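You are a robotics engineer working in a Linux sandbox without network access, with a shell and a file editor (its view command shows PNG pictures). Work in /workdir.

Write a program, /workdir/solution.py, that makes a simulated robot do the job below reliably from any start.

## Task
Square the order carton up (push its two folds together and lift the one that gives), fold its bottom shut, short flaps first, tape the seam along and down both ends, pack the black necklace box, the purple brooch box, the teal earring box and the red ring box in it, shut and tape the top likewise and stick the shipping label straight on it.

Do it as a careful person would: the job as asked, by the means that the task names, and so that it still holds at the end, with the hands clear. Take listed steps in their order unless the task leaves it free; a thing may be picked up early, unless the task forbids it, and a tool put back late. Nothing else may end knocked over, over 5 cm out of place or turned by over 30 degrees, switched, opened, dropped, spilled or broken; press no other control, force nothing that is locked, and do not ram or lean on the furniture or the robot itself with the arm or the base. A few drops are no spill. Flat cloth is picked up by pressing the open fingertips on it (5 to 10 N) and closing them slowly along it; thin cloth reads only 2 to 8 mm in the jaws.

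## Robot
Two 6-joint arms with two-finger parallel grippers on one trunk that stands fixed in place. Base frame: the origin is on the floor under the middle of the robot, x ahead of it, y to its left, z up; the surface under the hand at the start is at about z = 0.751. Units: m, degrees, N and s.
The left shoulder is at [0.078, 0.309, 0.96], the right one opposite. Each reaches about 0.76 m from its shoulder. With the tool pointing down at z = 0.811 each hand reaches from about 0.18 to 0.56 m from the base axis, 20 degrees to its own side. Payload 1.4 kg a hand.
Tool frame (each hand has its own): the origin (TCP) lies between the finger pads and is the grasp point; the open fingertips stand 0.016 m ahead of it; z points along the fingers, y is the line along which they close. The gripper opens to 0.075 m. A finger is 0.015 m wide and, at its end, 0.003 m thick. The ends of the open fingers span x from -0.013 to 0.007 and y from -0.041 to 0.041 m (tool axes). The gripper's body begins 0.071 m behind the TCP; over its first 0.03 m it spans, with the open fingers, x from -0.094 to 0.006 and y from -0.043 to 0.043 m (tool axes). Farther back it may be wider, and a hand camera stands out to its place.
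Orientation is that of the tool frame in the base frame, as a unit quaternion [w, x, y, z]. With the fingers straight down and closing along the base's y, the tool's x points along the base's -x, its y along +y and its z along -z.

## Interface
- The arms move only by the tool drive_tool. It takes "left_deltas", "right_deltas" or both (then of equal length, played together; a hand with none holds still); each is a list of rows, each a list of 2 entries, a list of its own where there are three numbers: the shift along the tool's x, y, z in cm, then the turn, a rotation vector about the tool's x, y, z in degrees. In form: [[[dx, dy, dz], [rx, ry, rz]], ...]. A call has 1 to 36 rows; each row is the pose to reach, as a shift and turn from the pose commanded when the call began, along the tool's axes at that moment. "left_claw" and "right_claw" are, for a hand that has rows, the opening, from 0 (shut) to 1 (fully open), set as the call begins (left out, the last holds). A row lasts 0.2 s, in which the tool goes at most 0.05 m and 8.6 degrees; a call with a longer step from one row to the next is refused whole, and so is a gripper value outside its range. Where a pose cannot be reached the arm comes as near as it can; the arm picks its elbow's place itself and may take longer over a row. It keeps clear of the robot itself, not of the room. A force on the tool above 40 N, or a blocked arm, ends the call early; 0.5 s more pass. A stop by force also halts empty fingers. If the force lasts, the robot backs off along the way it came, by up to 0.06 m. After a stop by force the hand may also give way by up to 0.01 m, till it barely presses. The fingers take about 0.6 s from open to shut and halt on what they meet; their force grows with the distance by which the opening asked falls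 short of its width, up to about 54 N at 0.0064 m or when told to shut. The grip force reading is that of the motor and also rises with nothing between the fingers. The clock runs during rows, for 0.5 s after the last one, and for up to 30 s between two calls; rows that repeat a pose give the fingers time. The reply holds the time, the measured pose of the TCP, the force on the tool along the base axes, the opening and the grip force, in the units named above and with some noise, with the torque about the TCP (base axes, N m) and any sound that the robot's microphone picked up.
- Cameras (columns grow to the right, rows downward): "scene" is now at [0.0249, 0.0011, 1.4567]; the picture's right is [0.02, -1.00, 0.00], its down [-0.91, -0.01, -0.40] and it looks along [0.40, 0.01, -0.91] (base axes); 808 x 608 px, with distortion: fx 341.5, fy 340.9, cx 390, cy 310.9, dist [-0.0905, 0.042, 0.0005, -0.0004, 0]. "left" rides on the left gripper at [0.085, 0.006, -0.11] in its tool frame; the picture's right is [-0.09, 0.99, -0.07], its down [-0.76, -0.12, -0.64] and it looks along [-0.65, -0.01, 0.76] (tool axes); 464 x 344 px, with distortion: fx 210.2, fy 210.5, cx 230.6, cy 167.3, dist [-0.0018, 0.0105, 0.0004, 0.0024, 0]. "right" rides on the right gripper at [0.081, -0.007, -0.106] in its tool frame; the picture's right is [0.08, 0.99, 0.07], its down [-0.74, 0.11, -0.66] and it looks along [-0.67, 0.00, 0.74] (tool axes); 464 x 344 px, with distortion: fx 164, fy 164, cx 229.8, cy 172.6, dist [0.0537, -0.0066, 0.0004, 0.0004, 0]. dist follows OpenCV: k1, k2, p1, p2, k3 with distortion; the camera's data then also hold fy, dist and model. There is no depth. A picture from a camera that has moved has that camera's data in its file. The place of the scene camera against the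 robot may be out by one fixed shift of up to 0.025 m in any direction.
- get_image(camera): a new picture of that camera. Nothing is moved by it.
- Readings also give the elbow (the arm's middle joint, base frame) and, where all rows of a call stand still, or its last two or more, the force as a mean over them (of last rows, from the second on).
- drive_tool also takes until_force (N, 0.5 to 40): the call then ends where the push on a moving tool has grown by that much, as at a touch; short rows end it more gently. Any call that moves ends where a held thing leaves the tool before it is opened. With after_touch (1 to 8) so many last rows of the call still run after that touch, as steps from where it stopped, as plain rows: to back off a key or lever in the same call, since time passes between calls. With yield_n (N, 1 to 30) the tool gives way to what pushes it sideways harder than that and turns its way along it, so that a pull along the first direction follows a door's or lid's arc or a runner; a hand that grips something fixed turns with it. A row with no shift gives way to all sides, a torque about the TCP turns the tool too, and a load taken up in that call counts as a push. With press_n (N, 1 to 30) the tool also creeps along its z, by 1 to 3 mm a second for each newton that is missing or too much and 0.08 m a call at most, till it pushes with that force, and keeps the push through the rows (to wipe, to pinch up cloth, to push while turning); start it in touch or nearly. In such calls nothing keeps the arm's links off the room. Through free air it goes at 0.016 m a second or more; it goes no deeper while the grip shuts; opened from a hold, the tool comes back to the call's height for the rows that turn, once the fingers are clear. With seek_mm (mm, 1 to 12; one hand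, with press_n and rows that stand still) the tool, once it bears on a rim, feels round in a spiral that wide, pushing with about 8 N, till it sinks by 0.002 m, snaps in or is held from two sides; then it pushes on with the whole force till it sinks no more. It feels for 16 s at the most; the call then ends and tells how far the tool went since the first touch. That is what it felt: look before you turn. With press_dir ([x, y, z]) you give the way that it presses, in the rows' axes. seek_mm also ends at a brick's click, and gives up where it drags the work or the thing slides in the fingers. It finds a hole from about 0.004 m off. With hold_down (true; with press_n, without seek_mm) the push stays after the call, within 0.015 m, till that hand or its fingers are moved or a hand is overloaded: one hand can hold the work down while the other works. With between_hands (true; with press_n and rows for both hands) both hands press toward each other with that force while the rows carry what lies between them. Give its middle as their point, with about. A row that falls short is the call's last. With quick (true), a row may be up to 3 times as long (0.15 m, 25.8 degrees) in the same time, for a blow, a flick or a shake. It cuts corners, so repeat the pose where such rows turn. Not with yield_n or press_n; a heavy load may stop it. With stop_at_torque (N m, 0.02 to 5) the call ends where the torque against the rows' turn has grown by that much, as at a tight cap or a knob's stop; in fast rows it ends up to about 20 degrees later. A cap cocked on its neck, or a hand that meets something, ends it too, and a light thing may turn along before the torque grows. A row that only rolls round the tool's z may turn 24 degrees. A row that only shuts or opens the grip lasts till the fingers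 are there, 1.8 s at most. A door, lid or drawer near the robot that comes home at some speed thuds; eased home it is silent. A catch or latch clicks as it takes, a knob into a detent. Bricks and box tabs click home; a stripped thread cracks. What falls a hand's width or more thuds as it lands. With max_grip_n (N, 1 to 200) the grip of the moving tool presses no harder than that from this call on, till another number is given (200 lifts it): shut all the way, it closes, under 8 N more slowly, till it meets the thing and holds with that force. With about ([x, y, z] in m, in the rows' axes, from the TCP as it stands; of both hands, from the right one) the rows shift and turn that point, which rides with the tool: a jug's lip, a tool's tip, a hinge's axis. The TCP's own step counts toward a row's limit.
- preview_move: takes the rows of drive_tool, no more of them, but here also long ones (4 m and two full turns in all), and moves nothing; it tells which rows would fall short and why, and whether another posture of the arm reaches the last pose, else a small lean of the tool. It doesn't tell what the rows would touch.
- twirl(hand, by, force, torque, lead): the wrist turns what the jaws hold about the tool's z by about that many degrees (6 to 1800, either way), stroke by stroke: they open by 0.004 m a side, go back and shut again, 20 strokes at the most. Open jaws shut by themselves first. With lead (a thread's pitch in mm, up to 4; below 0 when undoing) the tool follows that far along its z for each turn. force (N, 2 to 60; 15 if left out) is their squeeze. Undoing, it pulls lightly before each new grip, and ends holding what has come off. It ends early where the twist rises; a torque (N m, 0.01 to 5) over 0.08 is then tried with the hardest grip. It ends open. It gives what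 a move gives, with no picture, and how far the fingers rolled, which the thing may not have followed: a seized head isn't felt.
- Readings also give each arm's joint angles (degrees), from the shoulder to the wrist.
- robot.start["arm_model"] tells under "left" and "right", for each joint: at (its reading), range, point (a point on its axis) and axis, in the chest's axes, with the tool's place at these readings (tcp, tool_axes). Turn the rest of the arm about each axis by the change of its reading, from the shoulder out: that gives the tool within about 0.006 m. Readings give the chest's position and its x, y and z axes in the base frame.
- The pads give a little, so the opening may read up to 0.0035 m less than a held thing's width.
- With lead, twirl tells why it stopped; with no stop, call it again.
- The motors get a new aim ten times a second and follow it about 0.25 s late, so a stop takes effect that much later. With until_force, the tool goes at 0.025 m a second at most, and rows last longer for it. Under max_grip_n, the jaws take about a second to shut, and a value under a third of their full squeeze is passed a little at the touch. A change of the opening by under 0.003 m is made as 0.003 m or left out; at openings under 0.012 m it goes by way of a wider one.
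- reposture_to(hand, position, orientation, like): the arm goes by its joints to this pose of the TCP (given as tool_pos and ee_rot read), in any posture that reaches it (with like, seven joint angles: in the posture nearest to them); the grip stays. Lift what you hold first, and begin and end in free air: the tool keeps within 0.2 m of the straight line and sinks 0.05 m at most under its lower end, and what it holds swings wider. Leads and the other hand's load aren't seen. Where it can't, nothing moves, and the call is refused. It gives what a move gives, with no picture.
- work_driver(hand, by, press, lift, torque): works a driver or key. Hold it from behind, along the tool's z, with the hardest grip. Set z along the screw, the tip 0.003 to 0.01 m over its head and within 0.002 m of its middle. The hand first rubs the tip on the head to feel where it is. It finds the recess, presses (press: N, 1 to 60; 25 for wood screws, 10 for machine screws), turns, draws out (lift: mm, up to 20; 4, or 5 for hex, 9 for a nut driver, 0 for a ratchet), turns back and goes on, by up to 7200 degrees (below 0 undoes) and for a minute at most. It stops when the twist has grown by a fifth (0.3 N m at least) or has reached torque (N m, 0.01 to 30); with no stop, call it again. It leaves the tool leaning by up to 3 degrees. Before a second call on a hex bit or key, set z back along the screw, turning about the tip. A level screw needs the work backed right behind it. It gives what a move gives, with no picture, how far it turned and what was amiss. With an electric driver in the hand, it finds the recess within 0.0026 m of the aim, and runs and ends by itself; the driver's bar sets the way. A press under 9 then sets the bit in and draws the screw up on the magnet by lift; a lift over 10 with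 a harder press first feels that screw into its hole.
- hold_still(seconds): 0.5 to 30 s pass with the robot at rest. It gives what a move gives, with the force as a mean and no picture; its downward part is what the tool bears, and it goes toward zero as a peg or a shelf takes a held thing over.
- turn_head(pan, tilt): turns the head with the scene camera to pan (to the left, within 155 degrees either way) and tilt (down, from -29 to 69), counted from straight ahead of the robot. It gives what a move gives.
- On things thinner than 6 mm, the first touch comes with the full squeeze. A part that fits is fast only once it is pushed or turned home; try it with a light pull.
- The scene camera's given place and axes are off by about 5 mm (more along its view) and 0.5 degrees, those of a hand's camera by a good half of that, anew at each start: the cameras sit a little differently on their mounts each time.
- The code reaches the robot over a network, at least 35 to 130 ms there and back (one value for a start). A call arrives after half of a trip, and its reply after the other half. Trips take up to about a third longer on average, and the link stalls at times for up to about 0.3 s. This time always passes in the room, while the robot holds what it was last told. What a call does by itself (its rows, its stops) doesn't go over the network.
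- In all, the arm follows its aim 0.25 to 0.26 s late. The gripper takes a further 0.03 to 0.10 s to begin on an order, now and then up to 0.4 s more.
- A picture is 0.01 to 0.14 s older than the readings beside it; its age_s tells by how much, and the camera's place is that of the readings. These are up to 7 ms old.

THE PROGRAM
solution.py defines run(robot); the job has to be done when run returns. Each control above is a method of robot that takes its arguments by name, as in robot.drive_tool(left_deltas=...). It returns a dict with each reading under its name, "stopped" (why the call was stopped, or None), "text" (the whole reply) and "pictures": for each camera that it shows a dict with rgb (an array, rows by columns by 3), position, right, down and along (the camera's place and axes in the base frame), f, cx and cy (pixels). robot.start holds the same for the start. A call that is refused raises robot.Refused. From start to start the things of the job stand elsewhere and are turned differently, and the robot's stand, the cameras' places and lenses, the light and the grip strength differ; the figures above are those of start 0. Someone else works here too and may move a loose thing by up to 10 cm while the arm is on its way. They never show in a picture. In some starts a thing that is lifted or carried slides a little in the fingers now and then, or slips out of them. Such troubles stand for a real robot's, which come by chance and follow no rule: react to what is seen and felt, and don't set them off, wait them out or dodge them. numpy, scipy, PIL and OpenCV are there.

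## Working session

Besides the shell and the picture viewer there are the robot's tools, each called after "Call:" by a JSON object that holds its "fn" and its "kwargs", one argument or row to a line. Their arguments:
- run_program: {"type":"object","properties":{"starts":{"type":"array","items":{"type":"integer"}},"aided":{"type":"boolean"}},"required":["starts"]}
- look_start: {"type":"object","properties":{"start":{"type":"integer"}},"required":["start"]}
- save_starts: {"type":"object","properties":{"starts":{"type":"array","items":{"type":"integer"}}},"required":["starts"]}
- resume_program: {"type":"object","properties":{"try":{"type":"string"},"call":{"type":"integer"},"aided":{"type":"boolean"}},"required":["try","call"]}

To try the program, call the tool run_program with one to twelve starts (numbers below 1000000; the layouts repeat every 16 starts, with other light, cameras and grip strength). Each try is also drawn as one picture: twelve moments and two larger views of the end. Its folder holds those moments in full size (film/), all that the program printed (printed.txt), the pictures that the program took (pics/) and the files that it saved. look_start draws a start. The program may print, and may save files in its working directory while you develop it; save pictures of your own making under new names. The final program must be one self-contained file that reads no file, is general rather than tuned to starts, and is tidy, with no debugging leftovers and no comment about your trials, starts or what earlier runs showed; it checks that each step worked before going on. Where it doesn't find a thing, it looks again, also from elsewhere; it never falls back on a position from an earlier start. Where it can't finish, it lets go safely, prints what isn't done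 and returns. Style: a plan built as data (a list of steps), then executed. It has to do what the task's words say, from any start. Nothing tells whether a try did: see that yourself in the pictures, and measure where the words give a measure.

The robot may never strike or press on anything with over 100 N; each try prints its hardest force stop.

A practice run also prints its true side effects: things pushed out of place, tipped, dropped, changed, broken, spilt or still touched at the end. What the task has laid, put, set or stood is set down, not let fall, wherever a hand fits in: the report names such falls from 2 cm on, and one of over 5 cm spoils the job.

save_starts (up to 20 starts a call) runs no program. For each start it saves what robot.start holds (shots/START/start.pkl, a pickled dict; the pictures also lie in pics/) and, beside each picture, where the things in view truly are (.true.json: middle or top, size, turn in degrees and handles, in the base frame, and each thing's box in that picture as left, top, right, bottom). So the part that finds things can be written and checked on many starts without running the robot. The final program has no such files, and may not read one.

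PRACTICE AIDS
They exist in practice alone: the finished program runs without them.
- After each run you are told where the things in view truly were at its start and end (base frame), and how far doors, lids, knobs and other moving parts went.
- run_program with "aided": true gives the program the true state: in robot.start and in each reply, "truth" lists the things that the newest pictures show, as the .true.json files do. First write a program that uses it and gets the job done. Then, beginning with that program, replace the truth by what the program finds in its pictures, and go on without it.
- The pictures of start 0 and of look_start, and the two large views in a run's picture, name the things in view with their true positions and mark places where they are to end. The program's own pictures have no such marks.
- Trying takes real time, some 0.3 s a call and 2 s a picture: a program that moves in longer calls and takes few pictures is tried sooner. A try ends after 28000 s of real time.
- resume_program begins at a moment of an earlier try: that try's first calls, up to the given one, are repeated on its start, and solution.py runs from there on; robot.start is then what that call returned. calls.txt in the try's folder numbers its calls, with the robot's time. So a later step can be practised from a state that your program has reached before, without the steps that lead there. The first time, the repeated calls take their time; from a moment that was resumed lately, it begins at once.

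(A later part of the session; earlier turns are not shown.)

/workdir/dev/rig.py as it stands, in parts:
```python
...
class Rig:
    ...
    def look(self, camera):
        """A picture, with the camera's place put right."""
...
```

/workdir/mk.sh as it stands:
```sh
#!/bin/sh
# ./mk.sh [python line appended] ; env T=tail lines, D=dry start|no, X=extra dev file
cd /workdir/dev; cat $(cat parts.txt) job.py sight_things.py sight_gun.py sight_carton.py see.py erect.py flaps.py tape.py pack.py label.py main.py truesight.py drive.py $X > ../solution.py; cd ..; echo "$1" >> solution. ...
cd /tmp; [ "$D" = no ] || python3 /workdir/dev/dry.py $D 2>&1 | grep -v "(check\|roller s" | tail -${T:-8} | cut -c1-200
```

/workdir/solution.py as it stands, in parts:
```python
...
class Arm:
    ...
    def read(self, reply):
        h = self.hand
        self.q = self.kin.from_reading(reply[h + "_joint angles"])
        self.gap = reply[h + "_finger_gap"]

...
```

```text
truly, at the start (base frame, m): black necklace box middle [0.317, 0.195, 0.767], turned -85.0 degrees; purple brooch box middle [0.315, 0.069, 0.769], turned -83.0 degrees; teal earring box middle [0.455, 0.046, 0.768], turned -87.0 degrees; red ring box middle [0.437, 0.135, 0.773], turned -79.0 degrees; shipping label middle [0.57, 0.08, 0.829], turned -85.0 degrees; order carton left bottom flap middle [0.392, -0.183, 0.761], turned to 0.0 degrees (shut 90.0, open 0.0); order carton front bottom flap middle [0.381, -0.214, 0.755], turned to 0.0 degrees (shut 90.0, open 0.0); order carton left wall middle [0.47, -0.204, 0.761], turned to 2.0 degrees (shut 90.0, open 0.0); order carton back bottom flap middle [0.342, -0.353, 0.763], turned to 0.0 degrees (shut 90.0, open 0.0); flower brooch middle [0.506, 0.476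, 0.758], turned -175.0 degrees; order slip middle [0.523, 0.356, 0.754], turned -37.0 degrees; order carton back wall middle [0.423, -0.376, 0.763], turned to 178.0 degrees (shut 90.0, open 0.0); order carton left top flap middle [0.548, -0.226, 0.761], turned to 0.0 degrees (shut 90.0, open 0.0); bead bracelet middle [0.517, 0.577, 0.759]; order carton back top flap middle [0.504, -0.398, 0.763], turned to 0.0 degrees (shut 90.0, open 0.0); gift box lid middle [0.636, 0.482, 0.78], turned -172.0 degrees
truly, at the end (base frame, m): order carton middle [0.404, -0.263, 0.802], turned 133.0 degrees; red ring box middle [0.49, -0.267, 0.78], turned 43.0 degrees; shipping label middle [0.442, -0.231, 0.851], turned -138.0 degrees; flower brooch middle [0.506, 0.476, 0.758], turned -175.0 degrees; order slip middle [0.523, 0.356, 0.754], turned -37.0 degrees; bead bracelet middle [0.517, 0.577, 0.759]; order carton front top flap middle [0.431, -0.238, 0.85], turned to 90.3 degrees (shut 90.0, open 0.0); order carton left top flap middle [0.503, -0.262, 0.846], turned to 90.0 degrees (shut 90.0, open 0.0); red tape gun middle [0.546, -0.495, 0.782], turned 16.0 degrees; gift box lid middle [0.636, 0.482, 0.78], turned -172.0 degrees; gift box middle [0.636, 0.482, 0.768], turned -172.0 degrees; order carton left wall middle [0.529, -0.288, 0.802], turned to 87.3 degrees (shut 90.0, open 0.0); order carton right top flap middle [0.409, -0.158, 0.846], turned to 90.0 degrees (shut 90.0, open 0.0); hang tag middle [0.647, 0.358, 0.754], turned -80.0 degrees; order carton back top flap middle [0.481, -0.182, 0.85], turned to 90.3 degrees (shut 90.0, open 0.0); paid stamp middle [0.655, 0.599, 0.789], turned -85.0 degrees
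truly, parts that move: order carton left bottom flap turns from 90 (shut) to 0 (open) degrees: 0 at the start, -0.2 to 165.3 on the way, 89.9 at the end; order carton front bottom flap turns from 90 (shut) to 0 (open) degrees: 0 at the start, -0.9 to 90.3 on the way, 90.1 at the end; order carton left wall turns from 90 (shut) to 0 (open) degrees: 2 at the start, 2 to 135 on the way, 87.3 at the end; order carton back bottom flap turns from 90 (shut) to 0 (open) degrees: 0 at the start, -7.2 to 90.3 on the way, 90.1 at the end; order carton back wall turns from 90 (shut) to 0 (open) degrees: 178 at the start, 45 to 178 on the way, 92.7 at the end; order carton left top flap turns from 90 (shut) to 0 (open) degrees: 0 at the start, -0.3 to 128.5 on the way, 90 at the end; order carton back top flap turns from 90 (shut) to 0 (open) degrees: 0 at the start, -2.2 to 90.3 on the way, 90.3 at the end; order carton front top flap turns from 90 (shut) to 0 (open) degrees: 0 at the start, -3.3 to 90.3 on the way, 90.3 at the end
The order is packed, taped and labelled.

start 218: the program ran to its end; ended at 857 s after 508 calls; force stops 0; side effects: none; picture: runs/096_start218/film.png
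truly, at the start (base frame, m): order carton middle [0.531, -0.232, 0.758], turned -111.0 degrees; black necklace box middle [0.4, 0.118, 0.77], turned 75.0 degrees; order carton inside top [0.492, -0.217, 0.832], turned -111.0 degrees; purple brooch box middle [0.342, -0.016, 0.772], turned 149.0 degrees; teal earring box middle [0.52, -0.013, 0.771], turned -88.0 degrees; red ring box middle [0.525, 0.101, 0.776], turned -51.0 degrees; shipping label middle [0.628, -0.027, 0.831], turned -96.0 degrees; order carton back bottom flap middle [0.399, -0.336, 0.766], turned to 0.0 degrees (shut 90.0, open 0.0); order carton front bottom flap middle [0.452, -0.201, 0.758], turned to 0.0 degrees (shut 90.0, open 0.0); order carton left bottom flap middle [0.468, -0.172, 0.764], turned to 0.0 degrees (shut 90.0, open 0.0); order carton back wall middle [0.478, -0.367, 0.766], turned to 178.0 degrees (shut 90.0, open 0.0); order carton left wall middle [0.543, -0.202, 0.764], turned to 2.0 degrees (shut 90.0, open 0.0); order carton back top flap middle [0.556, -0.398, 0.766], turned to 0.0 degrees (shut 90.0, open 0.0); order carton front top flap middle [0.609, -0.263, 0.758], turned to 0.0 degrees (shut 90.0, open 0.0); order carton left top flap middle [0.618, -0.232, 0.764], turned to 0.0 degrees (shut 90.0, open 0.0); red tape gun middle [0.499, -0.57, 0.785], turned -3.0 degrees
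truly, at the end (base frame, m): order carton middle [0.397, -0.269, 0.805], turned 133.0 degrees; red ring box middle [0.484, -0.275, 0.782], turned 43.0 degrees; shipping label middle [0.434, -0.235, 0.854], turned -131.0 degrees; order carton front top flap middle [0.423, -0.244, 0.852], turned to 90.3 degrees (shut 90.0, open 0.0); red tape gun middle [0.499, -0.57, 0.785], turned -2.0 degrees; order carton left top flap middle [0.495, -0.268, 0.849], turned to 90.0 degrees (shut 90.0, open 0.0); order carton left wall middle [0.522, -0.293, 0.805], turned to 87.3 degrees (shut 90.0, open 0.0); order carton right top flap middle [0.401, -0.164, 0.849], turned to 90.0 degrees (shut 90.0, open 0.0); order carton back top flap middle [0.473, -0.188, 0.852], turned to 90.3 degrees (shut 90.0, open 0.0); flower brooch middle [0.639, 0.374, 0.761], turned 174.0 degrees; order carton right wall middle [0.375, -0.139, 0.805], turned to 87.3 degrees (shut 90.0, open 0.0); bead bracelet middle [0.67, 0.471, 0.762]; order slip middle [0.635, 0.253, 0.756], turned -50.0 degrees
truly, parts that move: order carton back bottom flap turns from 90 (shut) to 0 (open) degrees: 0 at the start, -7.3 to 90.3 on the way, 90 at the end; order carton front bottom flap turns from 90 (shut) to 0 (open) degrees: 0 at the start, -1.2 to 90.3 on the way, 90.1 at the end; order carton left bottom flap turns from 90 (shut) to 0 (open) degrees: 0 at the start, -0.1 to 165.3 on the way, 89.8 at the end; order carton back wall turns from 90 (shut) to 0 (open) degrees: 178 at the start, 45 to 178 on the way, 92.7 at the end; order carton left wall turns from 90 (shut) to 0 (open) degrees: 2 at the start, 2 to 135 on the way, 87.3 at the end; order carton back top flap turns from 90 (shut) to 0 (open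) degrees: 0 at the start, -2.8 to 90.3 on the way, 90.3 at the end; order carton front top flap turns from 90 (shut) to 0 (open) degrees: 0 at the start, -4 to 90.3 on the way, 90.3 at the end; order carton left top flap turns from 90 (shut) to 0 (open) degrees: 0 at the start, 0 to 128.6 on the way, 90 at the end
The order is packed, taped and labelled.

start 222: the program ran to its end; ended at 920 s after 553 calls; force stops 0; side effects: none; picture: runs/096_start222/film.png
truly, at the start (base frame, m): black necklace box middle [0.437, 0.129, 0.77], turned 14.0 degrees; order carton inside top [0.446, -0.202, 0.831], turned -106.0 degrees; purple brooch box middle [0.405, 0.022, 0.772], turned -95.0 degrees; teal earring box middle [0.542, 0.036, 0.771], turned -88.0 degrees; red ring box middle [0.607, 0.113, 0.776], turned -99.0 degrees; shipping label middle [0.685, -0.004, 0.831], turned -90.0 degrees; order carton left bottom flap middle [0.418, -0.16, 0.763], turned to 0.0 degrees (shut 90.0, open 0.0); order carton front bottom flap middle [0.405, -0.191, 0.757], turned to 0.0 degrees (shut 90.0, open 0.0); order carton back bottom flap middle [0.366, -0.33, 0.766], turned to 0.0 degrees (shut 90.0, open 0.0); order carton left wall middle [0.495, -0.182, 0.763], turned to 2.0 degrees (shut 90.0, open 0.0); order carton back wall middle [0.447, -0.353, 0.766], turned to 178.0 degrees (shut 90.0, open 0.0); order carton left top flap middle [0.573, -0.204, 0.763], turned to 0.0 degrees (shut 90.0, open 0.0); order carton front top flap middle [0.568, -0.236, 0.757], turned to 0.0 degrees (shut 90.0, open 0.0); order carton back top flap middle [0.529, -0.376, 0.766], turned to 0.0 degrees (shut 90.0, open 0.0); label feeder middle [0.711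, -0.004, 0.793], turned -90.0 degrees
truly, at the end (base frame, m): order carton middle [0.409, -0.274, 0.805], turned 136.0 degrees; red ring box middle [0.493, -0.276, 0.782], turned 46.0 degrees; shipping label middle [0.448, -0.245, 0.854], turned -133.0 degrees; order carton front top flap middle [0.435, -0.248, 0.852], turned to 90.3 degrees (shut 90.0, open 0.0); order carton left top flap middle [0.507, -0.268, 0.849], turned to 90.0 degrees (shut 90.0, open 0.0); red tape gun middle [0.541, -0.561, 0.785], turned -1.0 degrees; order carton right top flap middle [0.409, -0.169, 0.849], turned to 90.0 degrees (shut 90.0, open 0.0); order carton left wall middle [0.535, -0.293, 0.805], turned to 87.3 degrees (shut 90.0, open 0.0); order carton back top flap middle [0.482, -0.19, 0.852], turned to 90.3 degrees (shut 90.0, open 0.0); order carton right wall middle [0.382, -0.145, 0.805], turned to 87.3 degrees (shut 90.0, open 0.0)
truly, parts that move: order carton left bottom flap turns from 90 (shut) to 0 (open) degrees: 0 at the start, 0 to 164.3 on the way, 89.8 at the end; order carton front bottom flap turns from 90 (shut) to 0 (open) degrees: 0 at the start, -2 to 90.4 on the way, 90.1 at the end; order carton back bottom flap turns from 90 (shut) to 0 (open) degrees: 0 at the start, -10.5 to 90.3 on the way, 90 at the end; order carton left wall turns from 90 (shut) to 0 (open) degrees: 2 at the start, 2 to 135 on the way, 87.3 at the end; order carton back wall turns from 90 (shut) to 0 (open) degrees: 178 at the start, 45 to 178 on the way, 92.7 at the end; order carton left top flap turns from 90 (shut) to 0 (open) degrees: 0 at the start, -0.2 to 128.5 on the way, 90 at the end; order carton front top flap turns from 90 (shut) to 0 (open) degrees: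 0 at the start, -3.6 to 90.4 on the way, 90.3 at the end; order carton back top flap turns from 90 (shut) to 0 (open) degrees: 0 at the start, -2.4 to 90.3 on the way, 90.3 at the end
The order is packed, taped and labelled.
```

```bash
cd /workdir; cmp solution.py runs/096_start200/solution.py && echo same; ls runs/096_start218 runs/096_start218/film; ls runs/096_start218/pics | tail -12; python3 -c "
import cv2,glob
print(cv2.imread('runs/096_start218/film.png').shape, cv2.imread(sorted(glob.glob('runs/096_start218/film/*'))[-1]).shape)"; cat dev/label.py
```

```text
same
runs/096_start218:
calls.txt
film
film.png
pics
printed.txt
solution.py

runs/096_start218/film:
00_0s.png
01_86s.png
02_224s.png
03_361s.png
04_473s.png
05_549s.png
06_607s.png
07_701s.png
08_794s.png
09_808s.png
10_849s.png
11_857s.png
519_scene.json
519_scene.png
535_scene.json
535_scene.png
536_scene.json
536_scene.png
537_scene.json
537_scene.png
538_scene.json
538_scene.png
542_scene.json
542_scene.png
(1000, 1280, 3) (400, 640, 3)


# ---------------------------------------------------------------- the label

LABEL_BITE, DROOP = 0.014, 28


def pinch_label(point, way, askew, pitch, gap=0.0):
    """The left hand's pose with its lower fingertip at a point."""
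    R = leaning(turn(Z, askew) @ way, pitch) @ turn(Z, -90)
    return point - R @ (TIP + gap / 2 * Y), R


def take_label(job):
    """Pinch the label where it stands out from the feeder."""
    if "left" in job.room.carried:
        return
    check("label" in job.room.things, "the label is no longer on its feeder")
    room, label = job.room, see_label(job)
    way = label.R[:, 0] * np.sign(label.R[0, 0])
    grip, blocks = label.p - (LABEL[0] / 2 - LABEL_BITE) * way, room.blocks(["label", "feeder"])
    x, _ = tune(lambda x: sum(room.squeeze({"left": pinch_label(grip - back * way, way, *x)}, 0.03, blocks) for back in (0, 0.04)),
                [0, 80], [8, 5], 4, 15)
    job.go("left", pinch_label(grip - 0.045 * way, way, *x), 0.03)
    check(np.linalg.norm(see_label(job).p - label.p) < 0.006, "the label has been moved")
    job.move({"left": pinch_label(grip, way, *x)}, step=0.01)
    job.rig.settle("left")
    job.jaws("left", 0, rows=4, max_grip_n=200)
    room.carry("left", "label")
    job.hold = x[0]
    job.move({"left": pinch_label(grip + 0.05 * Z, way, *x)}, step=0.006)
    job.move({"left": pinch_label(grip + 0.11 * Z, way, x[0], 77)}, step=0.015)


def is_labelled(job):
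    c = job.carton
    try:
        label = see(job, "label", lambda view: find_label(view, c.lid, 0.05, c.place[2] + np.arange(-30, 31, 6)), 1.5, c.p)
    except Trouble:
        return False
    return abs(bearing(c.R.T @ label.R[:, 0])) < 8


def stick_label(job):
    """The left hand lays the label on the lid, far edge first; the right pins it while the left peels off, and presses it on."""
    room, c = job.room, job.carton
    u, v = c.R[:, 0], c.R[:, 1]
    spot, free = c.lid - 0.025 * v, LABEL[0] - LABEL_BITE
    askew, amiss = job.hold, NONE

    def lay(slope, pitch, shift=NONE, gap=0.0):
        tip = spot + LABEL[0] / 2 * u - turn(v, slope) @ u * free
        return pinch_label(tip + shift - amiss, u, askew, pitch, gap)

    def press(x, along, across=0.0, up=0.0):
        return touch(spot + along * u + across * v + up * Z, -Z, leaning(turn(Z, x[0]) @ X, x[1]) @ turn(Z, x[2]))

    job.go("left", lay(DROOP, 77, 0.045 * Z))
    check_unmoved(job)
    for _ in range(3):
        job.move({"left": lay(DROOP, 77, 0.02 * Z)})
        label = see_held_label(job, u)
        error, twist = (label.p - spot + LABEL[0] / 2 * (label.R[:, 0] - u)) * LEVEL, bearing(c.R.T @ label.R[:, 0])
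        if np.linalg.norm(error) < 0.006 and abs(twist) < 2.5:
            break
        askew, amiss = askew - twist, amiss + error - free * math.radians(twist) * v
    room.drop("left")
    blocks = room.blocks(["carton"])
    x, _ = tune(lambda x: room.squeeze({"left": lay(3, 66), "right": press(x, 0.025)}, 0, blocks), [20, 10, 0], [30, 15, 40], 4, 15)
    job.move({"left": [lay(DROOP, 77), lay(20, 74), lay(12, 70), lay(7, 67), lay(4, 66)]}, step=0.005)
    job.go("right", press(x, 0.025, 0, 0.04), 0)
    job.move({"right": press(x, 0.025)}, step=0.012)
    job.bear(right=-6 * Z)
    job.move({"left": lay(3, 66, gap=0.014)}, claws={"left": 0.016 / FULL_GAP}, rest=2)
    job.move({"left": lay(3, 66, -0.04 * u, 0.016)}, step=0.004)
    job.move({"left": lay(3, 66, 0.03 * Z - 0.07 * u, 0.016)})
    job.park("left")
    job.bear(right=NONE)
    job.move({"right": press(x, 0.025, 0, 0.008)})
    dabs = [(along, across, up) for along in np.linspace(0.047, -0.047, 6) for across in (-0.018, 0.018) for up in (0.008, 0, 0, 0, 0, 0.008)]
    job.move({"right": [press(x, *dab) for dab in dabs]}, push={"right": [NONE, NONE, -7 * Z, -7 * Z, NONE, NONE] * (len(dabs) // 6)})
    job.move({"right": press(x, *dabs[-1][:2], 0.05)})
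    job.park()
    see_carton(job)
```

View /workdir/runs/096_start218/film.png

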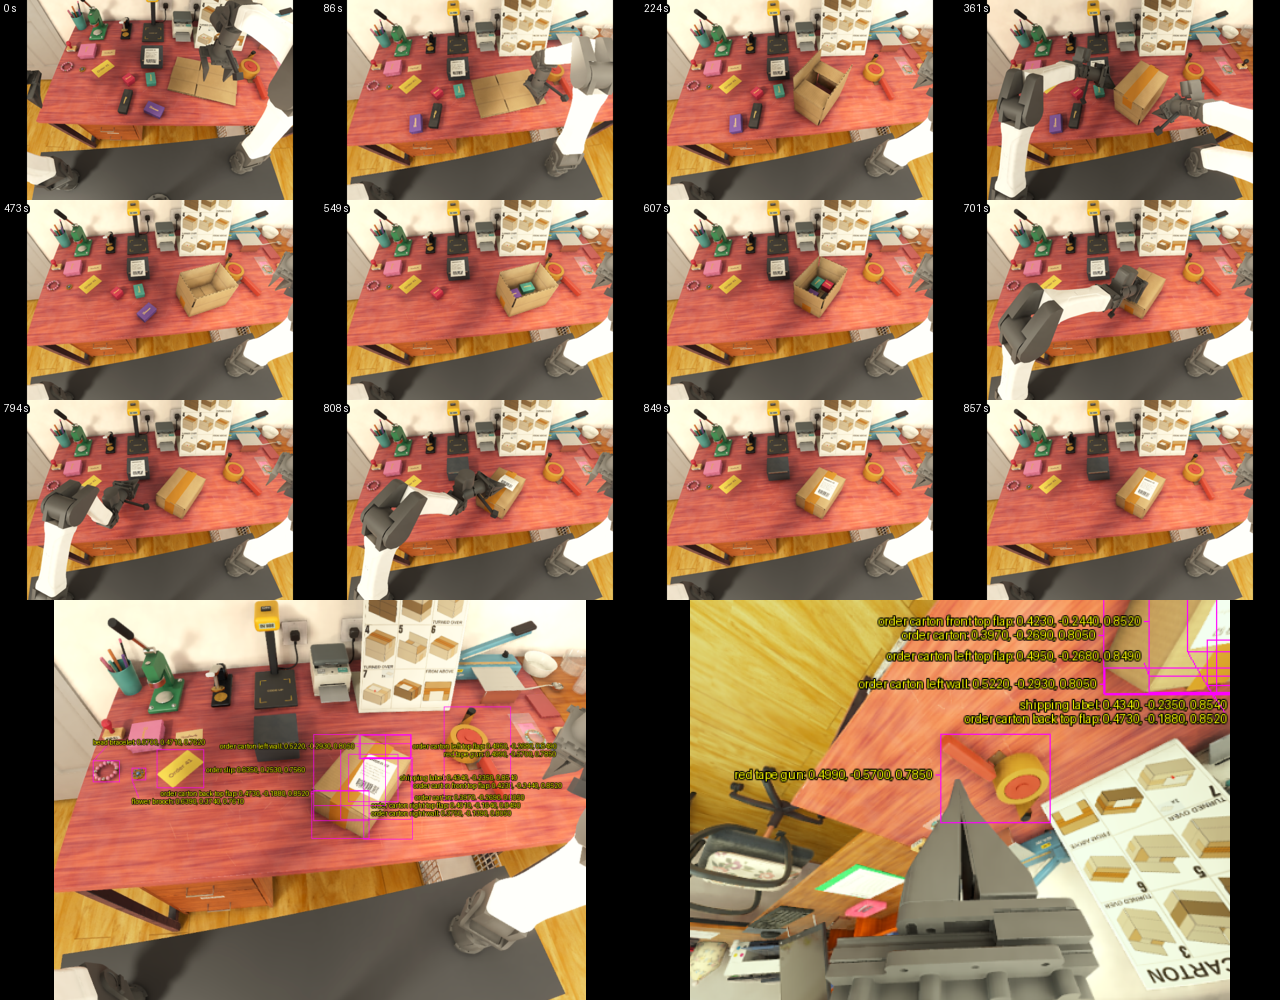

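```bash
cd /workdir; ls runs/096_start218/pics/*.png | tail -14 | xargs -n1 basename | tr '\n' ' '; echo; tail -42 runs/096_start218/calls.txt | tr '\n' ';'; echo; sed -n 1225,1238p solution.py; grep -H "SEE label.*droop" runs/09[15]*/log.txt runs/088*/log.txt | cut -c6-17,27-130
```

```text
482_right.png 493_right.png 503_scene.png 504_scene.png 505_scene.png 507_scene.png 515_scene.png 517_scene.png 519_scene.png 535_scene.png 536_scene.png 537_scene.png 538_scene.png 542_scene.png 
467 786.4 s drive_tool;468 788.6 s drive_tool;469 788.7 s get_image;470 789.0 s get_image;471 789.7 s get_image;472 794.1 s drive_tool;473 794.2 s get_image;474 796.1 s drive_tool;475 796.9 s drive_tool;476 798.0 s drive_tool;477 799.7 s drive_tool;478 802.1 s drive_tool;479 803.7 s drive_tool;480 805.9 s drive_tool;481 805.9 s get_image;482 807.1 s drive_tool;483 807.2 s get_image;484 808.0 s drive_tool;485 808.1 s get_image;486 811.3 s drive_tool;487 813.5 s drive_tool;488 814.9 s drive_tool;489 816.1 s drive_tool;490 817.2 s drive_tool;491 819.8 s drive_tool;492 820.8 s drive_tool;493 824.4 s drive_tool;494 825.6 s drive_tool;495 826.4 s drive_tool;496 834.2 s drive_tool;497 842.0 s drive_tool;498 845.0 s drive_tool;499 846.0 s drive_tool;500 848.5 s drive_tool;501 848.5 s get_image;502 849.2 s get_image;503 849.3 s get_image;504 849.9 s get_image;505 852.0 s drive_tool;506 855.7 s drive_tool;507 857.3 s drive_tool;508 857.4 s get_image;


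def find_held_label(view, tip, way):
    """The label as it droops from the fingertips."""
    def model(x):
        R = turn(Z, bearing(way) + x[2]) @ turn(Y, DROOP + x[3])
        return Block(tip + R @ [LABEL[0] / 2 - LABEL_BITE + x[0], x[1], 0], R, LABEL)

    light, red, yellow = np.moveaxis(view.planes[::2, ::2], 2, 0)
    white, spread = np.clip(np.minimum(light - 5, 0.2 - np.hypot(red, yellow - 0.04)) * 15, -0.6, 1), [0.002, 0.002, 6, 6]
    first, _ = tune(lambda x: (white.size - covered(view, white, model(x).blocks())) / 5, np.zeros(4), spread, 8, 30)
    share, label = fit_edges(view, lambda x: model(first + x), spread, (3, 2, 2), spacing=0.003)
    return share * (covered(view, white, label.blocks()) > 30), label

091_start64/ SEE label s 0.82 [437 -238] y-46 ERR [-2 3 4] -0.5 droop 26
091_start65/ SEE label s 0.73 [432 -221] y-47 ERR [0 2 5] 0.8 droop 30
091_start65/ SEE label s 0.81 [439 -233] y-49 ERR [2 1 1] 0.0 droop 25
091_start65/ SEE label s 0.80 [440 -223] y-47 ERR [2 0 5] 0.1 droop 26
091_start66/ SEE label s 0.68 [433 -229] y-49 ERR [-2 6 7] -0.2 droop 29
091_start66/ SEE label s 0.68 [446 -240] y-47 ERR [3 0 1] 0.1 droop 25
091_start66/ SEE label s 0.72 [431 -230] y-49 ERR [-2 5 8] -1.0 droop 27
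091_start67/ SEE label s 0.73 [433 -222] y-45 ERR [-2 4 6] 1.3 droop 30
091_start67/ SEE label s 0.79 [444 -234] y-48 ERR [1 2 4] 0.2 droop 24
091_start67/ SEE label s 0.77 [436 -223] y-46 ERR [-1 4 7] 0.9 droop 28
091_start68/ SEE label s 0.69 [429 -227] y-48 ERR [-1 4 4] -0.1 droop 30
091_start68/ SEE label s 0.79 [442 -241] y-47 ERR [1 2 1] -0.5 droop 23
091_start68/ SEE label s 0.69 [434 -232] y-47 ERR [1 2 3] -0.0 droop 29
091_start69/ SEE label s 0.69 [440 -231] y-48 ERR [3 1 4] -0.2 droop 27
091_start70/ SEE label s 0.66 [441 -229] y-49 ERR [1 3 5] -0.2 droop 29
091_start71/ SEE label s 0.80 [433 -228] y-48 ERR [0 2 6] 0.4 droop 29
091_start72/ SEE label s 0.86 [435 -233] y-47 ERR [0 3 3] -0.0 droop 22
091_start73/ SEE label s 0.74 [414 -229] y-47 ERR [-3 4 7] -0.3 droop 28
091_start78/ SEE label s 0.58 [444 -228] y-44 ERR [-1 1 6] 1.8 droop 26
091_start91/ SEE label s 0.75 [450 -231] y-47 ERR [2 3 1] 0.4 droop 29
095_start112  SEE label s 0.82 [425 -239] y-44 ERR [-5 6 9] 0.0 droop 30
095_start112  SEE label s 0.86 [437 -247] y-45 ERR [-3 3 6] 0.0 droop 25
095_start113  SEE label s 0.80 [428 -235] y-48 ERR [-2 4 5] -0.4 droop 29
095_start113  SEE label s 0.85 [436 -239] y-48 ERR [0 1 3] -0.4 droop 25
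095_start114  SEE label s 0.70 [435 -229] y-49 ERR [-1 4 7] -0.6 droop 27
095_start115  SEE label s 0.80 [437 -228] y-46 ERR [1 5 5] 1.3 droop 29
095_start115  SEE label s 0.83 [441 -236] y-49 ERR [2 2 4] 0.4 droop 25
095_start116  SEE label s 0.66 [435 -230] y-47 ERR [-1 2 3] -0.2 droop 30
095_start116  SEE label s 0.77 [442 -236] y-47 ERR [0 1 1] -0.0 droop 25
095_start117  SEE label s 0.78 [438 -233] y-46 ERR [-1 3 4] -0.0 droop 27
095_start118  SEE label s 0.79 [436 -234] y-47 ERR [1 3 4] 0.1 droop 30
095_start119  SEE label s 0.65 [432 -232] y-46 ERR [1 0 3] 0.0 droop 30
095_start122  SEE label s 0.52 [439 -233] y-48 ERR [4 -1 1] -0.2 droop 32
095_start125  SEE label s 0.80 [440 -240] y-45 ERR [-4 6 8] -0.3 droop 26
095_start125  SEE label s 0.81 [445 -245] y-47 ERR [-3 5 7] 0.3 droop 25
095_start126  SEE label s 0.58 [438 -237] y-49 ERR [-4 5 11] -0.8 droop 27
095_start126  SEE label s 0.62 [452 -243] y-47 ERR [-2 4 7] -1.8 droop 24
095_start126  SEE label s 0.62 [443 -239] y-47 ERR [-3 4 9] -2.1 droop 27
095_start127  SEE label s 0.80 [418 -233] y-48 ERR [2 1 1] 0.1 droop 29
088_start53/ SEE label s 0.67 [446 -233] y-48 ERR [-2 4 5] -1.2 droop 27
088_start55/ SEE label s 0.76 [433 -233] y-47 ERR [-2 4 7] 0.3 droop 29
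088_start55/ SEE label s 0.80 [438 -242] y-48 ERR [-1 4 5] -0.8 droop 26
088_start56/ SEE label s 0.73 [432 -235] y-47 ERR [0 2 0] -0.7 droop 28
088_start58/ SEE label s 0.57 [436 -242] y-47 ERR [-4 4 7] 0.0 droop 28
088_start62/ SEE label s 0.66 [440 -259] y-47 ERR [2 -1 4] 1.0 droop 29
088_start63/ SEE label s 0.76 [432 -222] y-45 ERR [1 1 0] -0.3 droop 29
088_start75/ SEE label s 0.69 [444 -279] y-53 ERR [1 1 0] -0.2 droop 30
```

```bash
cd /workdir && python3 - <<'E'
import cv2, numpy as np, glob
rows=[]
for s,ns in ((218,(515,517,519,535)),):
    rows.append(np.hstack([cv2.resize(cv2.imread(f'runs/096_start{s}/pics/{n}_scene.png')[190:320,465:585],None,fx=3,fy=3,interpolation=cv2.INTER_CUBIC) for n in ns]))
fs=sorted(glob.glob('runs/096_start222/pics/*scene.png'))[-9:]; print([f[-13:] for f in fs])
rows.append(np.hstack([cv2.resize(cv2.imread(f)[190:320,465:585],None,fx=3,fy=3,interpolation=cv2.INTER_CUBIC) for f in fs[1:5]]))
cv2.imwrite('v/m.png',np.vstack(rows))
E
sed -n 528,606p solution.py
```

```text
['550_scene.png', '557_scene.png', '559_scene.png', '561_scene.png', '577_scene.png', '578_scene.png', '579_scene.png', '580_scene.png', '584_scene.png']

def edge_marks(blocks, spacing):
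    """Marks along the blocks' edges: to which block each belongs, where on it it lies, and the way its edge runs."""
    rows = []
    for k, axis, a, b in product(range(len(blocks)), range(3), (-1, 1), (-1, 1)):
        n = round(2 * blocks[k, 12 + axis] / spacing - 0.3)
        local = np.roll(np.c_[(np.arange(n) * 2 + 1) / max(n, 1) - 1, np.tile([a, b], (n, 1))], axis, 1)
        rows.append(np.c_[np.full(n, k), local, np.tile(np.eye(3)[axis], (n, 1))])
    rows = np.vstack(rows)
    return rows[:, 0].astype(int), rows[:, 1:4], rows[:, 4:]


def edge_profile(view, blocks, marks, reach):
    """The marks that show, their pixels, the ways across their edges, and how sharply the picture changes along these."""
    points = on_blocks(blocks, *marks[:2])
    shown = view.shows(view.project(points)) & ~hidden(view.p, points, blocks)
    owner, local, run = (m[shown | (not shown.any())] for m in marks)
    pixels, ahead = (view.project(on_blocks(blocks, owner, local + s * run)) for s in (0, 0.01))
    along = (ahead - pixels) / (np.linalg.norm(ahead - pixels, axis=1, keepdims=True) + 1e-12)
    normal = along[:, ::-1] * [1, -1]
    strip = pixels[:, None] + np.arange(-reach - 1, reach + 1.1, 0.5)[:, None] * normal[:, None]
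    values = sum(sample(view.smooth, strip + s * along[:, None]) for s in (-1.2, 0, 1.2)) @ MIX.T
    change = np.linalg.norm((values[:, 4:] - values[:, :-4]) * [1, 1.5, 1.5], axis=2) / values[..., :1].mean(1)
    return (owner, local), pixels, normal, change * shown.any()


def support(change):
    return change ** 2 / (change ** 2 + FAINT ** 2)


def agreement(view, blocks, marks):
    """For each spot of the picture on which marks show, how well they lie on an edge."""
    _, pixels, _, strength = edge_profile(view, blocks, marks, 1)
    spots, spot = np.unique(pixels // 5 @ [1, 1000], return_inverse=True)
    best = np.zeros(len(spots))
    np.maximum.at(best, spot, support(strength.max(1)))
    return best


def covered(view, likely, blocks):
    """The sum of a half-size map over the patch that some thin plates make in the picture."""
    corners = on_blocks(blocks, np.arange(len(blocks)).repeat(4), np.tile([(-1, -1, 0), (1, -1, 0), (1, 1, 0), (-1, 1, 0)], (len(blocks), 1)))
    mask = np.zeros(likely.shape, np.uint8)
    for plate in view.project(corners).reshape(-1, 4, 2):
        cv2.fillConvexPoly(mask, np.int32(8 * np.clip(plate, -999, 1999)), 1, shift=4)
    return likely[mask & view.free[::2, ::2] > 0].sum()


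def fit_edges(view, model, spread, reaches=(5, 4, 4, 3, 3, 2, 2), spacing=0.005):
    """Move a model onto the picture's edges, from model(0) on. Returns the share of its outlines that lie on one, and the model."""
    spread, x, share = np.array(spread), np.zeros(len(spread)), 0.0
    marks = edge_marks(model(x).blocks(), spacing)
    for reach in reaches:
        shown, pixels, normal, strength = edge_profile(view, model(x * spread).blocks(), marks, reach)
        rows, inner, offsets = np.arange(len(pixels)), strength[:, 1:-1], np.arange(0.5 - reach, reach, 0.5)
        peaks = np.where((inner >= strength[:, :-2]) & (inner >= strength[:, 2:]), inner, 0)
        k = (peaks * np.exp(-0.5 * (offsets / reach) ** 2)).argmax(1)
        low, top, high = strength[rows, k], strength[rows, k + 1], strength[rows, k + 2]
        miss = offsets[k] + np.clip(0.25 * (high - low) / (2 * top - low - high + 1e-9), -0.25, 0.25)
        weight, step = support(peaks[rows, k]), np.zeros(len(x))
        moved = [view.project(on_blocks(model((x + e) * spread).blocks(), *shown)) - pixels for e in 0.01 * np.eye(len(x))]
        slope = 100 * np.sum(moved * normal, 2).T
        for scale in (reach, 0.7 * reach):
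            w = weight / (1 + ((miss - slope @ step) / scale) ** 2) ** 2 / 2
            step = np.linalg.solve((slope.T * w) @ slope + np.eye(len(x)), (slope.T * w) @ miss - x)
        x += step
        share = np.sum(weight / (1 + ((miss - slope @ step) / 1.5) ** 2)) / max(len(miss), 12)
    return share, model(x * spread)


# ---------------------------------------------------------------- self-calibration

MIRROR = np.array([-1, 1, 1, 1, -1, -1])
SURVEY = np.array([[15, 25, 66, 80, 6, 6], [-17, 25, 55, 82, 14, -60], [8, 8, 98, 52, -12, -80],
                   [27, -15, 138, 20, -22, -23], [37, -4, 116, 35, -29, 15], [11, 38, 58, 82, -2, 87],
                   [-14, 12, 100, 42, 35, 80], [-32, 0, 142, 4, 59, 50], [-32, 0, 108, 45, 32, -20]], float)
ASIDE = np.array([-70.0, 8, 90, 75, 0, 0])
```

View /workdir/v/m.png

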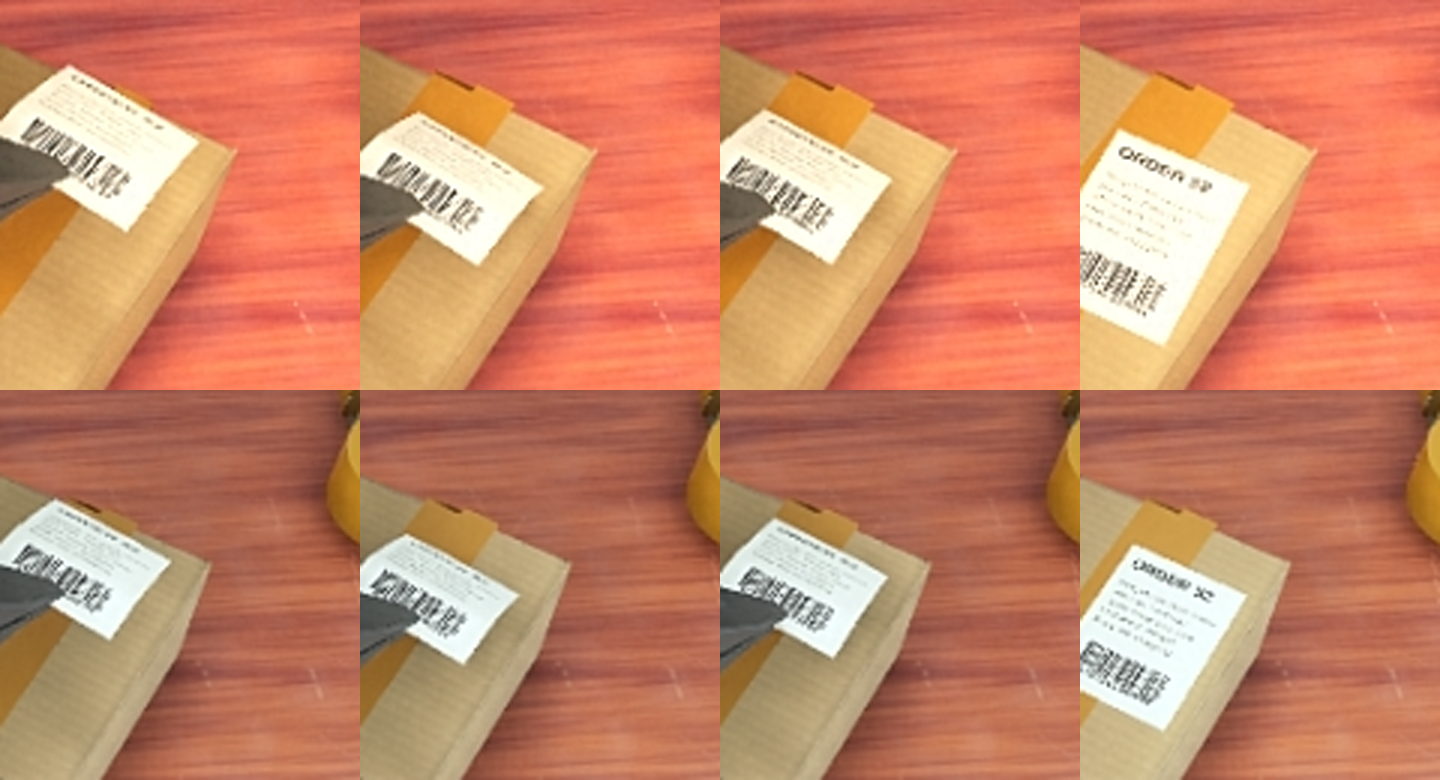

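```bash
cd /workdir && cp solution.py dev/final_096.txt && D=no ./mk.sh "BYE=1" && echo built
```

```text
built
```

Call:
{"fn": "run_program", "kwargs": {
  "starts": [218],
  "aided": true
}}

```text
start 218: the program ran to its end; ended at 842 s after 501 calls; force stops 0; side effects: none; picture: runs/097_start218/film.png
truly, at the start (base frame, m): order carton middle [0.531, -0.232, 0.758], turned -111.0 degrees; black necklace box middle [0.4, 0.118, 0.77], turned 75.0 degrees; order carton inside top [0.492, -0.217, 0.832], turned -111.0 degrees; purple brooch box middle [0.342, -0.016, 0.772], turned 149.0 degrees; teal earring box middle [0.52, -0.013, 0.771], turned -88.0 degrees; red ring box middle [0.525, 0.101, 0.776], turned -51.0 degrees; shipping label middle [0.628, -0.027, 0.831], turned -96.0 degrees; order carton back bottom flap middle [0.399, -0.336, 0.766], turned to 0.0 degrees (shut 90.0, open 0.0); order carton front bottom flap middle [0.452, -0.201, 0.758], turned to 0.0 degrees (shut 90.0, open 0.0); order carton left bottom flap middle [0.468, -0.172, 0.764], turned to 0.0 degrees (shut 90.0, open 0.0); order carton back wall middle [0.478, -0.367, 0.766], turned to 178.0 degrees (shut 90.0, open 0.0); order carton left wall middle [0.543, -0.202, 0.764], turned to 2.0 degrees (shut 90.0, open 0.0); order carton back top flap middle [0.556, -0.398, 0.766], turned to 0.0 degrees (shut 90.0, open 0.0); order carton front top flap middle [0.609, -0.263, 0.758], turned to 0.0 degrees (shut 90.0, open 0.0); order carton left top flap middle [0.618, -0.232, 0.764], turned to 0.0 degrees (shut 90.0, open 0.0); red tape gun middle [0.499, -0.57, 0.785], turned -3.0 degrees
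truly, at the end (base frame, m): red ring box middle [0.487, -0.275, 0.782], turned 44.0 degrees; shipping label middle [0.434, -0.23, 0.854], turned -135.0 degrees
truly, parts that move: order carton back bottom flap turns from 90 (shut) to 0 (open) degrees: 0 at the start, -8.9 to 90.3 on the way, 90.1 at the end; order carton front bottom flap turns from 90 (shut) to 0 (open) degrees: 0 at the start, -5.3 to 90.3 on the way, 90.1 at the end; order carton left bottom flap turns from 90 (shut) to 0 (open) degrees: 0 at the start, -0.1 to 164.4 on the way, 89.8 at the end; order carton back wall turns from 90 (shut) to 0 (open) degrees: 178 at the start, 45 to 178 on the way, 92.7 at the end; order carton left wall turns from 90 (shut) to 0 (open) degrees: 2 at the start, 2 to 135 on the way, 87.3 at the end; order carton back top flap turns from 90 (shut) to 0 (open) degrees: 0 at the start, -2 to 90.3 on the way, 90.3 at the end; order carton front top flap turns from 90 (shut) to 0 (open) degrees: 0 at the start, -0.6 to 90.3 on the way, 90.3 at the end; order carton left top flap turns from 90 (shut) to 0 (open) degrees: 0 at the start, 0 to 128.5 on the way, 90 at the end
ALL DONE
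```

```bash
cd /workdir && cp dev/final_096.txt solution.py; sed -n '/>> 9 1/,/>> 10/p' runs/097_start218/log.txt | sed 's/ t=[0-9]*//' | cut -c1-170 | head -36; grep CHECKP runs/097_start218/log.txt | tail -5
```

```text
>> 9 1 stick_label
#473 l[405 -194 945] e[0 1 -3] f[0 -1 0] g0.3  label[0.439,-0.235,0.923] y-138 t28
PIC 474s 
  SEE carton s 0.57 [449 -214] y-47 sk93 [90 90 90 90] ERR [0 -1 1] -0.0 sk0 [0 0 0 0] here 0.57 gulf 1
#475 l[405 -195 922] e[0 0 -2] f[0 0 0] g0.3  label[0.439,-0.234,0.895] y-138 t34
PIC 476s label[0.439,-0.235,0.897] y-138 t32
  SEE label s 0.46 [437 -235] y-48 ERR [1 0 3] -0.2 droop 29
#477 l[396 -188 870] e[-1 0 4] f[0 0 -1] g0.3  label[0.434,-0.233,0.865] y-139 t9
#478 r[451 -249 909] e[-1 0 0] f[0 0 0] g0.0  
#479 r[450 -248 869] e[-1 1 0] f[0 0 -2] g0.0  
#480 r[450 -248 870] e[-1 1 1] f[0 0 -7] g0.0  
#481 l[398 -191 873] e[0 -1 2] f[0 0 0] g16.3  label[0.435,-0.231,0.862] y-135 t0
#482 l[372 -161 870] e[1 0 -2] f[0 1 0] g16.3  label[0.435,-0.23,0.855] y-135 t0
#483 l[350 -139 901] e[0 0 -1] f[-1 2 0] g16.3  
#484 l[324 424 1019] e[2 1 0] f[0 0 1] g16.3  
#485 r[449 -248 868] e[-2 1 -1] f[0 0 0] g0.0  
#486 r[450 -248 873] e[-1 0 -4] f[0 0 3] g0.0  
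#487 r[439 -238 877] e[23 -54 0] f[0 0 -1] g0.0  
#488 r[389 -210 875] e[-26 -26 -2] f[0 0 -1] g0.0  label[0.434,-0.23,0.854] y-135 t0
#489 r[412 -184 874] e[-4 0 -3] f[0 0 2] g0.0  
#490 r[414 -183 917] e[-1 1 -2] f[0 0 2] g0.0  
#491 r[268 -501 1015] e[-1 0 0] f[0 0 0] g0.0  
PIC 492s 
  SEE carton s 0.53 [450 -215] y-47 sk93 [90 90 90 90] ERR [1 -1 1] -0.2 sk0 [0 0 0 0] 
CHECKPOINT stick_label 1.5 s 492
>> 9 - is_labelled
PIC 493s 
  SEE label s 2.48 [432 -230] y-45 ERR [1 0 2] -0.4 
>> 10 0 look_again
CHECKPOINT put_gun_back 2.8 s 462
CHECKPOINT take_label 1.2 s 472
CHECKPOINT stick_label 1.5 s 492
CHECKPOINT look_again 0.7 s 495
CHECKPOINT right_gun 0.3 s 499
```

```bash
cd /workdir; cmp solution.py dev/final_096.txt && echo final-in-place; cat > /tmp/lb.py <<'E'
import glob,re,sys
for d in sorted(sum((glob.glob('/workdir/runs/%s_*'%r) for r in sys.argv[1:]),[])):
    try: L=open(d+'/log.txt').read().split('>> ')
    except: continue
    for s in L:
        if 'stick_label' not in s.split('\n')[0]: continue
        m=re.search(r'SEE carton s \S+ \[.*?\] y(-?\d+).*ERR \[.*?\] (\S+)',s)
        t=s[s.rfind('droop'):]; before=re.findall(r'label\[.*?\] y(-?\d+) t(\d+)',s[:s.rfind('droop')])[-1]
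        out=[]
        for l in t.split('\n')[1:14]:
            a=re.search(r'label\[.*?,([^,]*)\] y(-?\d+) t(\d+)',l); out.append('%d/t%s'%(int(a[2])+90-int(m[1]),a[3]) if a else '.')
        print(d[-12:], m[1], m[2], 'held %d'%(int(before[0])+90-int(m[1])), ' '.join(out), re.search(r'e\[.*?\]',t)[0])
E
python3 /tmp/lb.py 088 091 095 097
```

```text
final-in-place
/088_start53 -47 -0.3 held 0 0/t4 0/t3 . . 0/t0 0/t0 0/t0 . . . . 0/t0 . e[0 0 4]
/088_start55 -45 1.7 held -2 -2/t0 -2/t0 . . -2/t0 -2/t0 . -2/t0 . -2/t0 -2/t0 . . e[1 0 4]
/088_start56 -45 1.8 held -1 -1/t1 . -1/t0 . -1/t0 -1/t0 . . . . . -1/t0 . e[-1 -2 3]
/088_start58 -47 -0.1 held 0 -1/t8 -1/t8 -1/t8 -1/t7 0/t0 0/t0 . . . . . . . e[1 -1 4]
/088_start62 -47 -0.2 held -1 -1/t6 -1/t5 . . -1/t0 -1/t0 . -1/t0 . . . -1/t0 . e[0 -2 6]
/088_start63 -45 1.2 held 0 0/t2 . 0/t2 . 0/t0 0/t0 . . . . . 0/t0 . e[-1 -2 3]
/088_start75 -52 1.0 held -1 -2/t2 -2/t0 . . -2/t0 -2/t0 . . . . . . . e[-3 -2 2]
/091_start64 -44 1.6 held -1 -2/t0 . . . -2/t0 -2/t0 . . . . . -2/t0 . e[-1 -3 4]
/091_start65 -47 0.7 held 0 -1/t0 . . . -1/t0 -1/t0 . . . . . -1/t0 . e[-1 -1 3]
/091_start66 -48 -0.2 held 0 1/t4 . . 1/t3 1/t0 1/t0 . . . . . 1/t0 . e[1 0 4]
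/091_start67 -46 1.6 held -1 -1/t2 -1/t2 -1/t1 . -1/t0 -1/t0 . . . . . -1/t0 . e[1 -1 3]
/091_start68 -48 -0.1 held 1 1/t3 0/t3 1/t3 . 1/t0 1/t0 . . . . . 1/t0 . e[1 0 2]
/091_start69 -48 -0.4 held 0 0/t5 . . 0/t4 0/t0 0/t0 . 0/t0 . 0/t0 0/t0 . . e[0 -1 5]
/091_start70 -48 0.6 held -1 -1/t2 -1/t1 -1/t0 . -1/t0 -1/t0 . . . . . . . e[-2 -3 4]
/091_start71 -46 1.8 held -2 -2/t0 . . . -2/t0 -2/t0 -2/t0 . . . . -2/t0 . e[-1 -3 4]
/091_start72 -46 1.7 held -1 0/t2 0/t1 0/t0 . 0/t0 0/t0 . . . . . . . e[1 -2 3]
/091_start73 -48 -0.0 held 1 1/t0 . . . 1/t0 1/t0 . . . . . . . e[-1 -2 5]
/091_start78 -45 0.4 held -1 -2/t10 . . . 0/t0 0/t0 . . . . . 0/t0 . e[1 -2 6]
/091_start91 -46 1.3 held -1 -1/t2 -1/t0 . . -1/t0 -1/t0 . . . . . -1/t0 . e[-1 -1 1]
095_start112 -43 1.4 held -2 -1/t0 . -1/t1 -1/t0 -1/t0 -1/t0 . . . . . -1/t0 . e[1 -1 4]
095_start113 -48 -0.2 held 0 0/t0 . . . 0/t0 0/t0 . . . . . . . e[1 -2 3]
095_start114 -47 -0.1 held -1 -2/t5 . -2/t4 -1/t4 -1/t0 -1/t0 -1/t0 . . . . -1/t0 . e[0 -1 4]
095_start115 -46 2.3 held -3 -3/t3 -3/t2 -3/t3 . -3/t0 -3/t0 . . . . . -3/t0 . e[0 0 3]
095_start116 -47 -0.1 held 0 0/t3 . . . 0/t0 0/t0 0/t0 . . . . 0/t0 . e[1 0 2]
095_start117 -47 -0.6 held 1 1/t3 . 1/t3 . 1/t0 1/t0 . . . . . 1/t0 . e[0 -2 3]
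095_start118 -46 1.1 held -1 -1/t0 . -1/t0 . -1/t0 -1/t0 . . . -1/t0 . . . e[-1 0 3]
095_start119 -45 1.1 held -1 -1/t0 . . . -1/t0 -1/t0 . . . . . . . e[0 -1 3]
095_start122 -48 0.2 held 0 -1/t9 . . . 1/t0 1/t0 . . . . . 1/t0 . e[0 0 5]
095_start125 -45 1.1 held -2 -1/t2 . . -1/t1 -2/t0 -2/t0 . . . . . -2/t0 . e[0 -2 5]
095_start126 -47 0.0 held 2 1/t8 . 1/t8 . 1/t0 1/t0 . . . 1/t0 . . . e[1 -1 5]
095_start127 -46 1.3 held -2 -2/t2 . -2/t2 . -2/t0 -2/t0 . . . . . . . e[1 0 3]
097_start218 -47 -0.0 held -1 -2/t9 . . . 2/t0 2/t0 . . . . . 2/t0 . e[-1 0 4]
```

```bash
cd /workdir && cat > dev/exp45.py <<'E'

def _spy(job):
    move = job.move
    def spied(*a, **k):
        move(*a, **k)
        if _N[0] < 500:
            for cam in ('scene', 'right', 'left'): job.rig.look(cam)
    job.move = spied
E
X=exp45.py D=no ./mk.sh "RESUME=((97,218),472); UNTIL=(10,0); FORCE={(9,1):_spy}; BYE=1"
```

```text
(no output)
```

Call:
{"fn": "resume_program", "kwargs": {
  "try": "097_start218",
  "call": 472,
  "aided": true
}}

```text
start 218: the program ran to its end; ended at 835 s after 40 calls; force stops 0; side effects: none; picture: runs/098_start218/film.png
truly, at the start (base frame, m): order carton middle [0.531, -0.232, 0.758], turned -111.0 degrees; black necklace box middle [0.4, 0.118, 0.77], turned 75.0 degrees; order carton inside top [0.492, -0.217, 0.832], turned -111.0 degrees; purple brooch box middle [0.342, -0.016, 0.772], turned 149.0 degrees; teal earring box middle [0.52, -0.013, 0.771], turned -88.0 degrees; red ring box middle [0.525, 0.101, 0.776], turned -51.0 degrees; shipping label middle [0.628, -0.027, 0.831], turned -96.0 degrees; order carton back bottom flap middle [0.399, -0.336, 0.766], turned to 0.0 degrees (shut 90.0, open 0.0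); order carton front bottom flap middle [0.452, -0.201, 0.758], turned to 0.0 degrees (shut 90.0, open 0.0); order carton left bottom flap middle [0.468, -0.172, 0.764], turned to 0.0 degrees (shut 90.0, open 0.0); order carton back wall middle [0.478, -0.367, 0.766], turned to 178.0 degrees (shut 90.0, open 0.0); order carton left wall middle [0.543, -0.202, 0.764], turned to 2.0 degrees (shut 90.0, open 0.0); order carton back top flap middle [0.556, -0.398, 0.766], turned to 0.0 degrees (shut 90.0, open 0.0); order carton front top flap middle [0.609, -0.263, 0.758], turned to 0.0 degrees (shut 90.0, open 0.0); order carton left top flap middle [0.618, -0.232, 0.764], turned to 0.0 degrees (shut 90.0, open 0.0); red tape gun middle [0.499, -0.57, 0.785], turned -3.0 degrees
truly, at the end (base frame, m): order carton middle [0.4, -0.267, 0.805], turned 133.0 degrees; shipping label middle [0.435, -0.23, 0.855], turned -135.0 degrees
truly, parts that move: order carton back bottom flap turns from 90 (shut) to 0 (open) degrees: 0 at the start, -8.9 to 90.3 on the way, 90 at the end; order carton front bottom flap turns from 90 (shut) to 0 (open) degrees: 0 at the start, -5.3 to 90.3 on the way, 90 at the end; order carton left bottom flap turns from 90 (shut) to 0 (open) degrees: 0 at the start, -0.1 to 164.4 on the way, 89.7 at the end; order carton back wall turns from 90 (shut) to 0 (open) degrees: 178 at the start, 45 to 178 on the way, 92.7 at the end; order carton left wall turns from 90 (shut) to 0 (open) degrees: 2 at the start, 2 to 135 on the way, 87.3 at the end; order carton back top flap turns from 90 (shut) to 0 (open) degrees: 0 at the start, -2 to 90.3 on the way, 90.3 at the end; order carton front top flap turns from 90 (shut) to 0 (open) degrees: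 0 at the start, -1.2 to 90.3 on the way, 90.3 at the end; order carton left top flap turns from 90 (shut) to 0 (open) degrees: 0 at the start, 0 to 128.5 on the way, 90 at the end
CRASH AttributeError("Can't get local object '_spy.<locals>.spied'") [('mark', 2916), ('checkpoint', 1125)]
```

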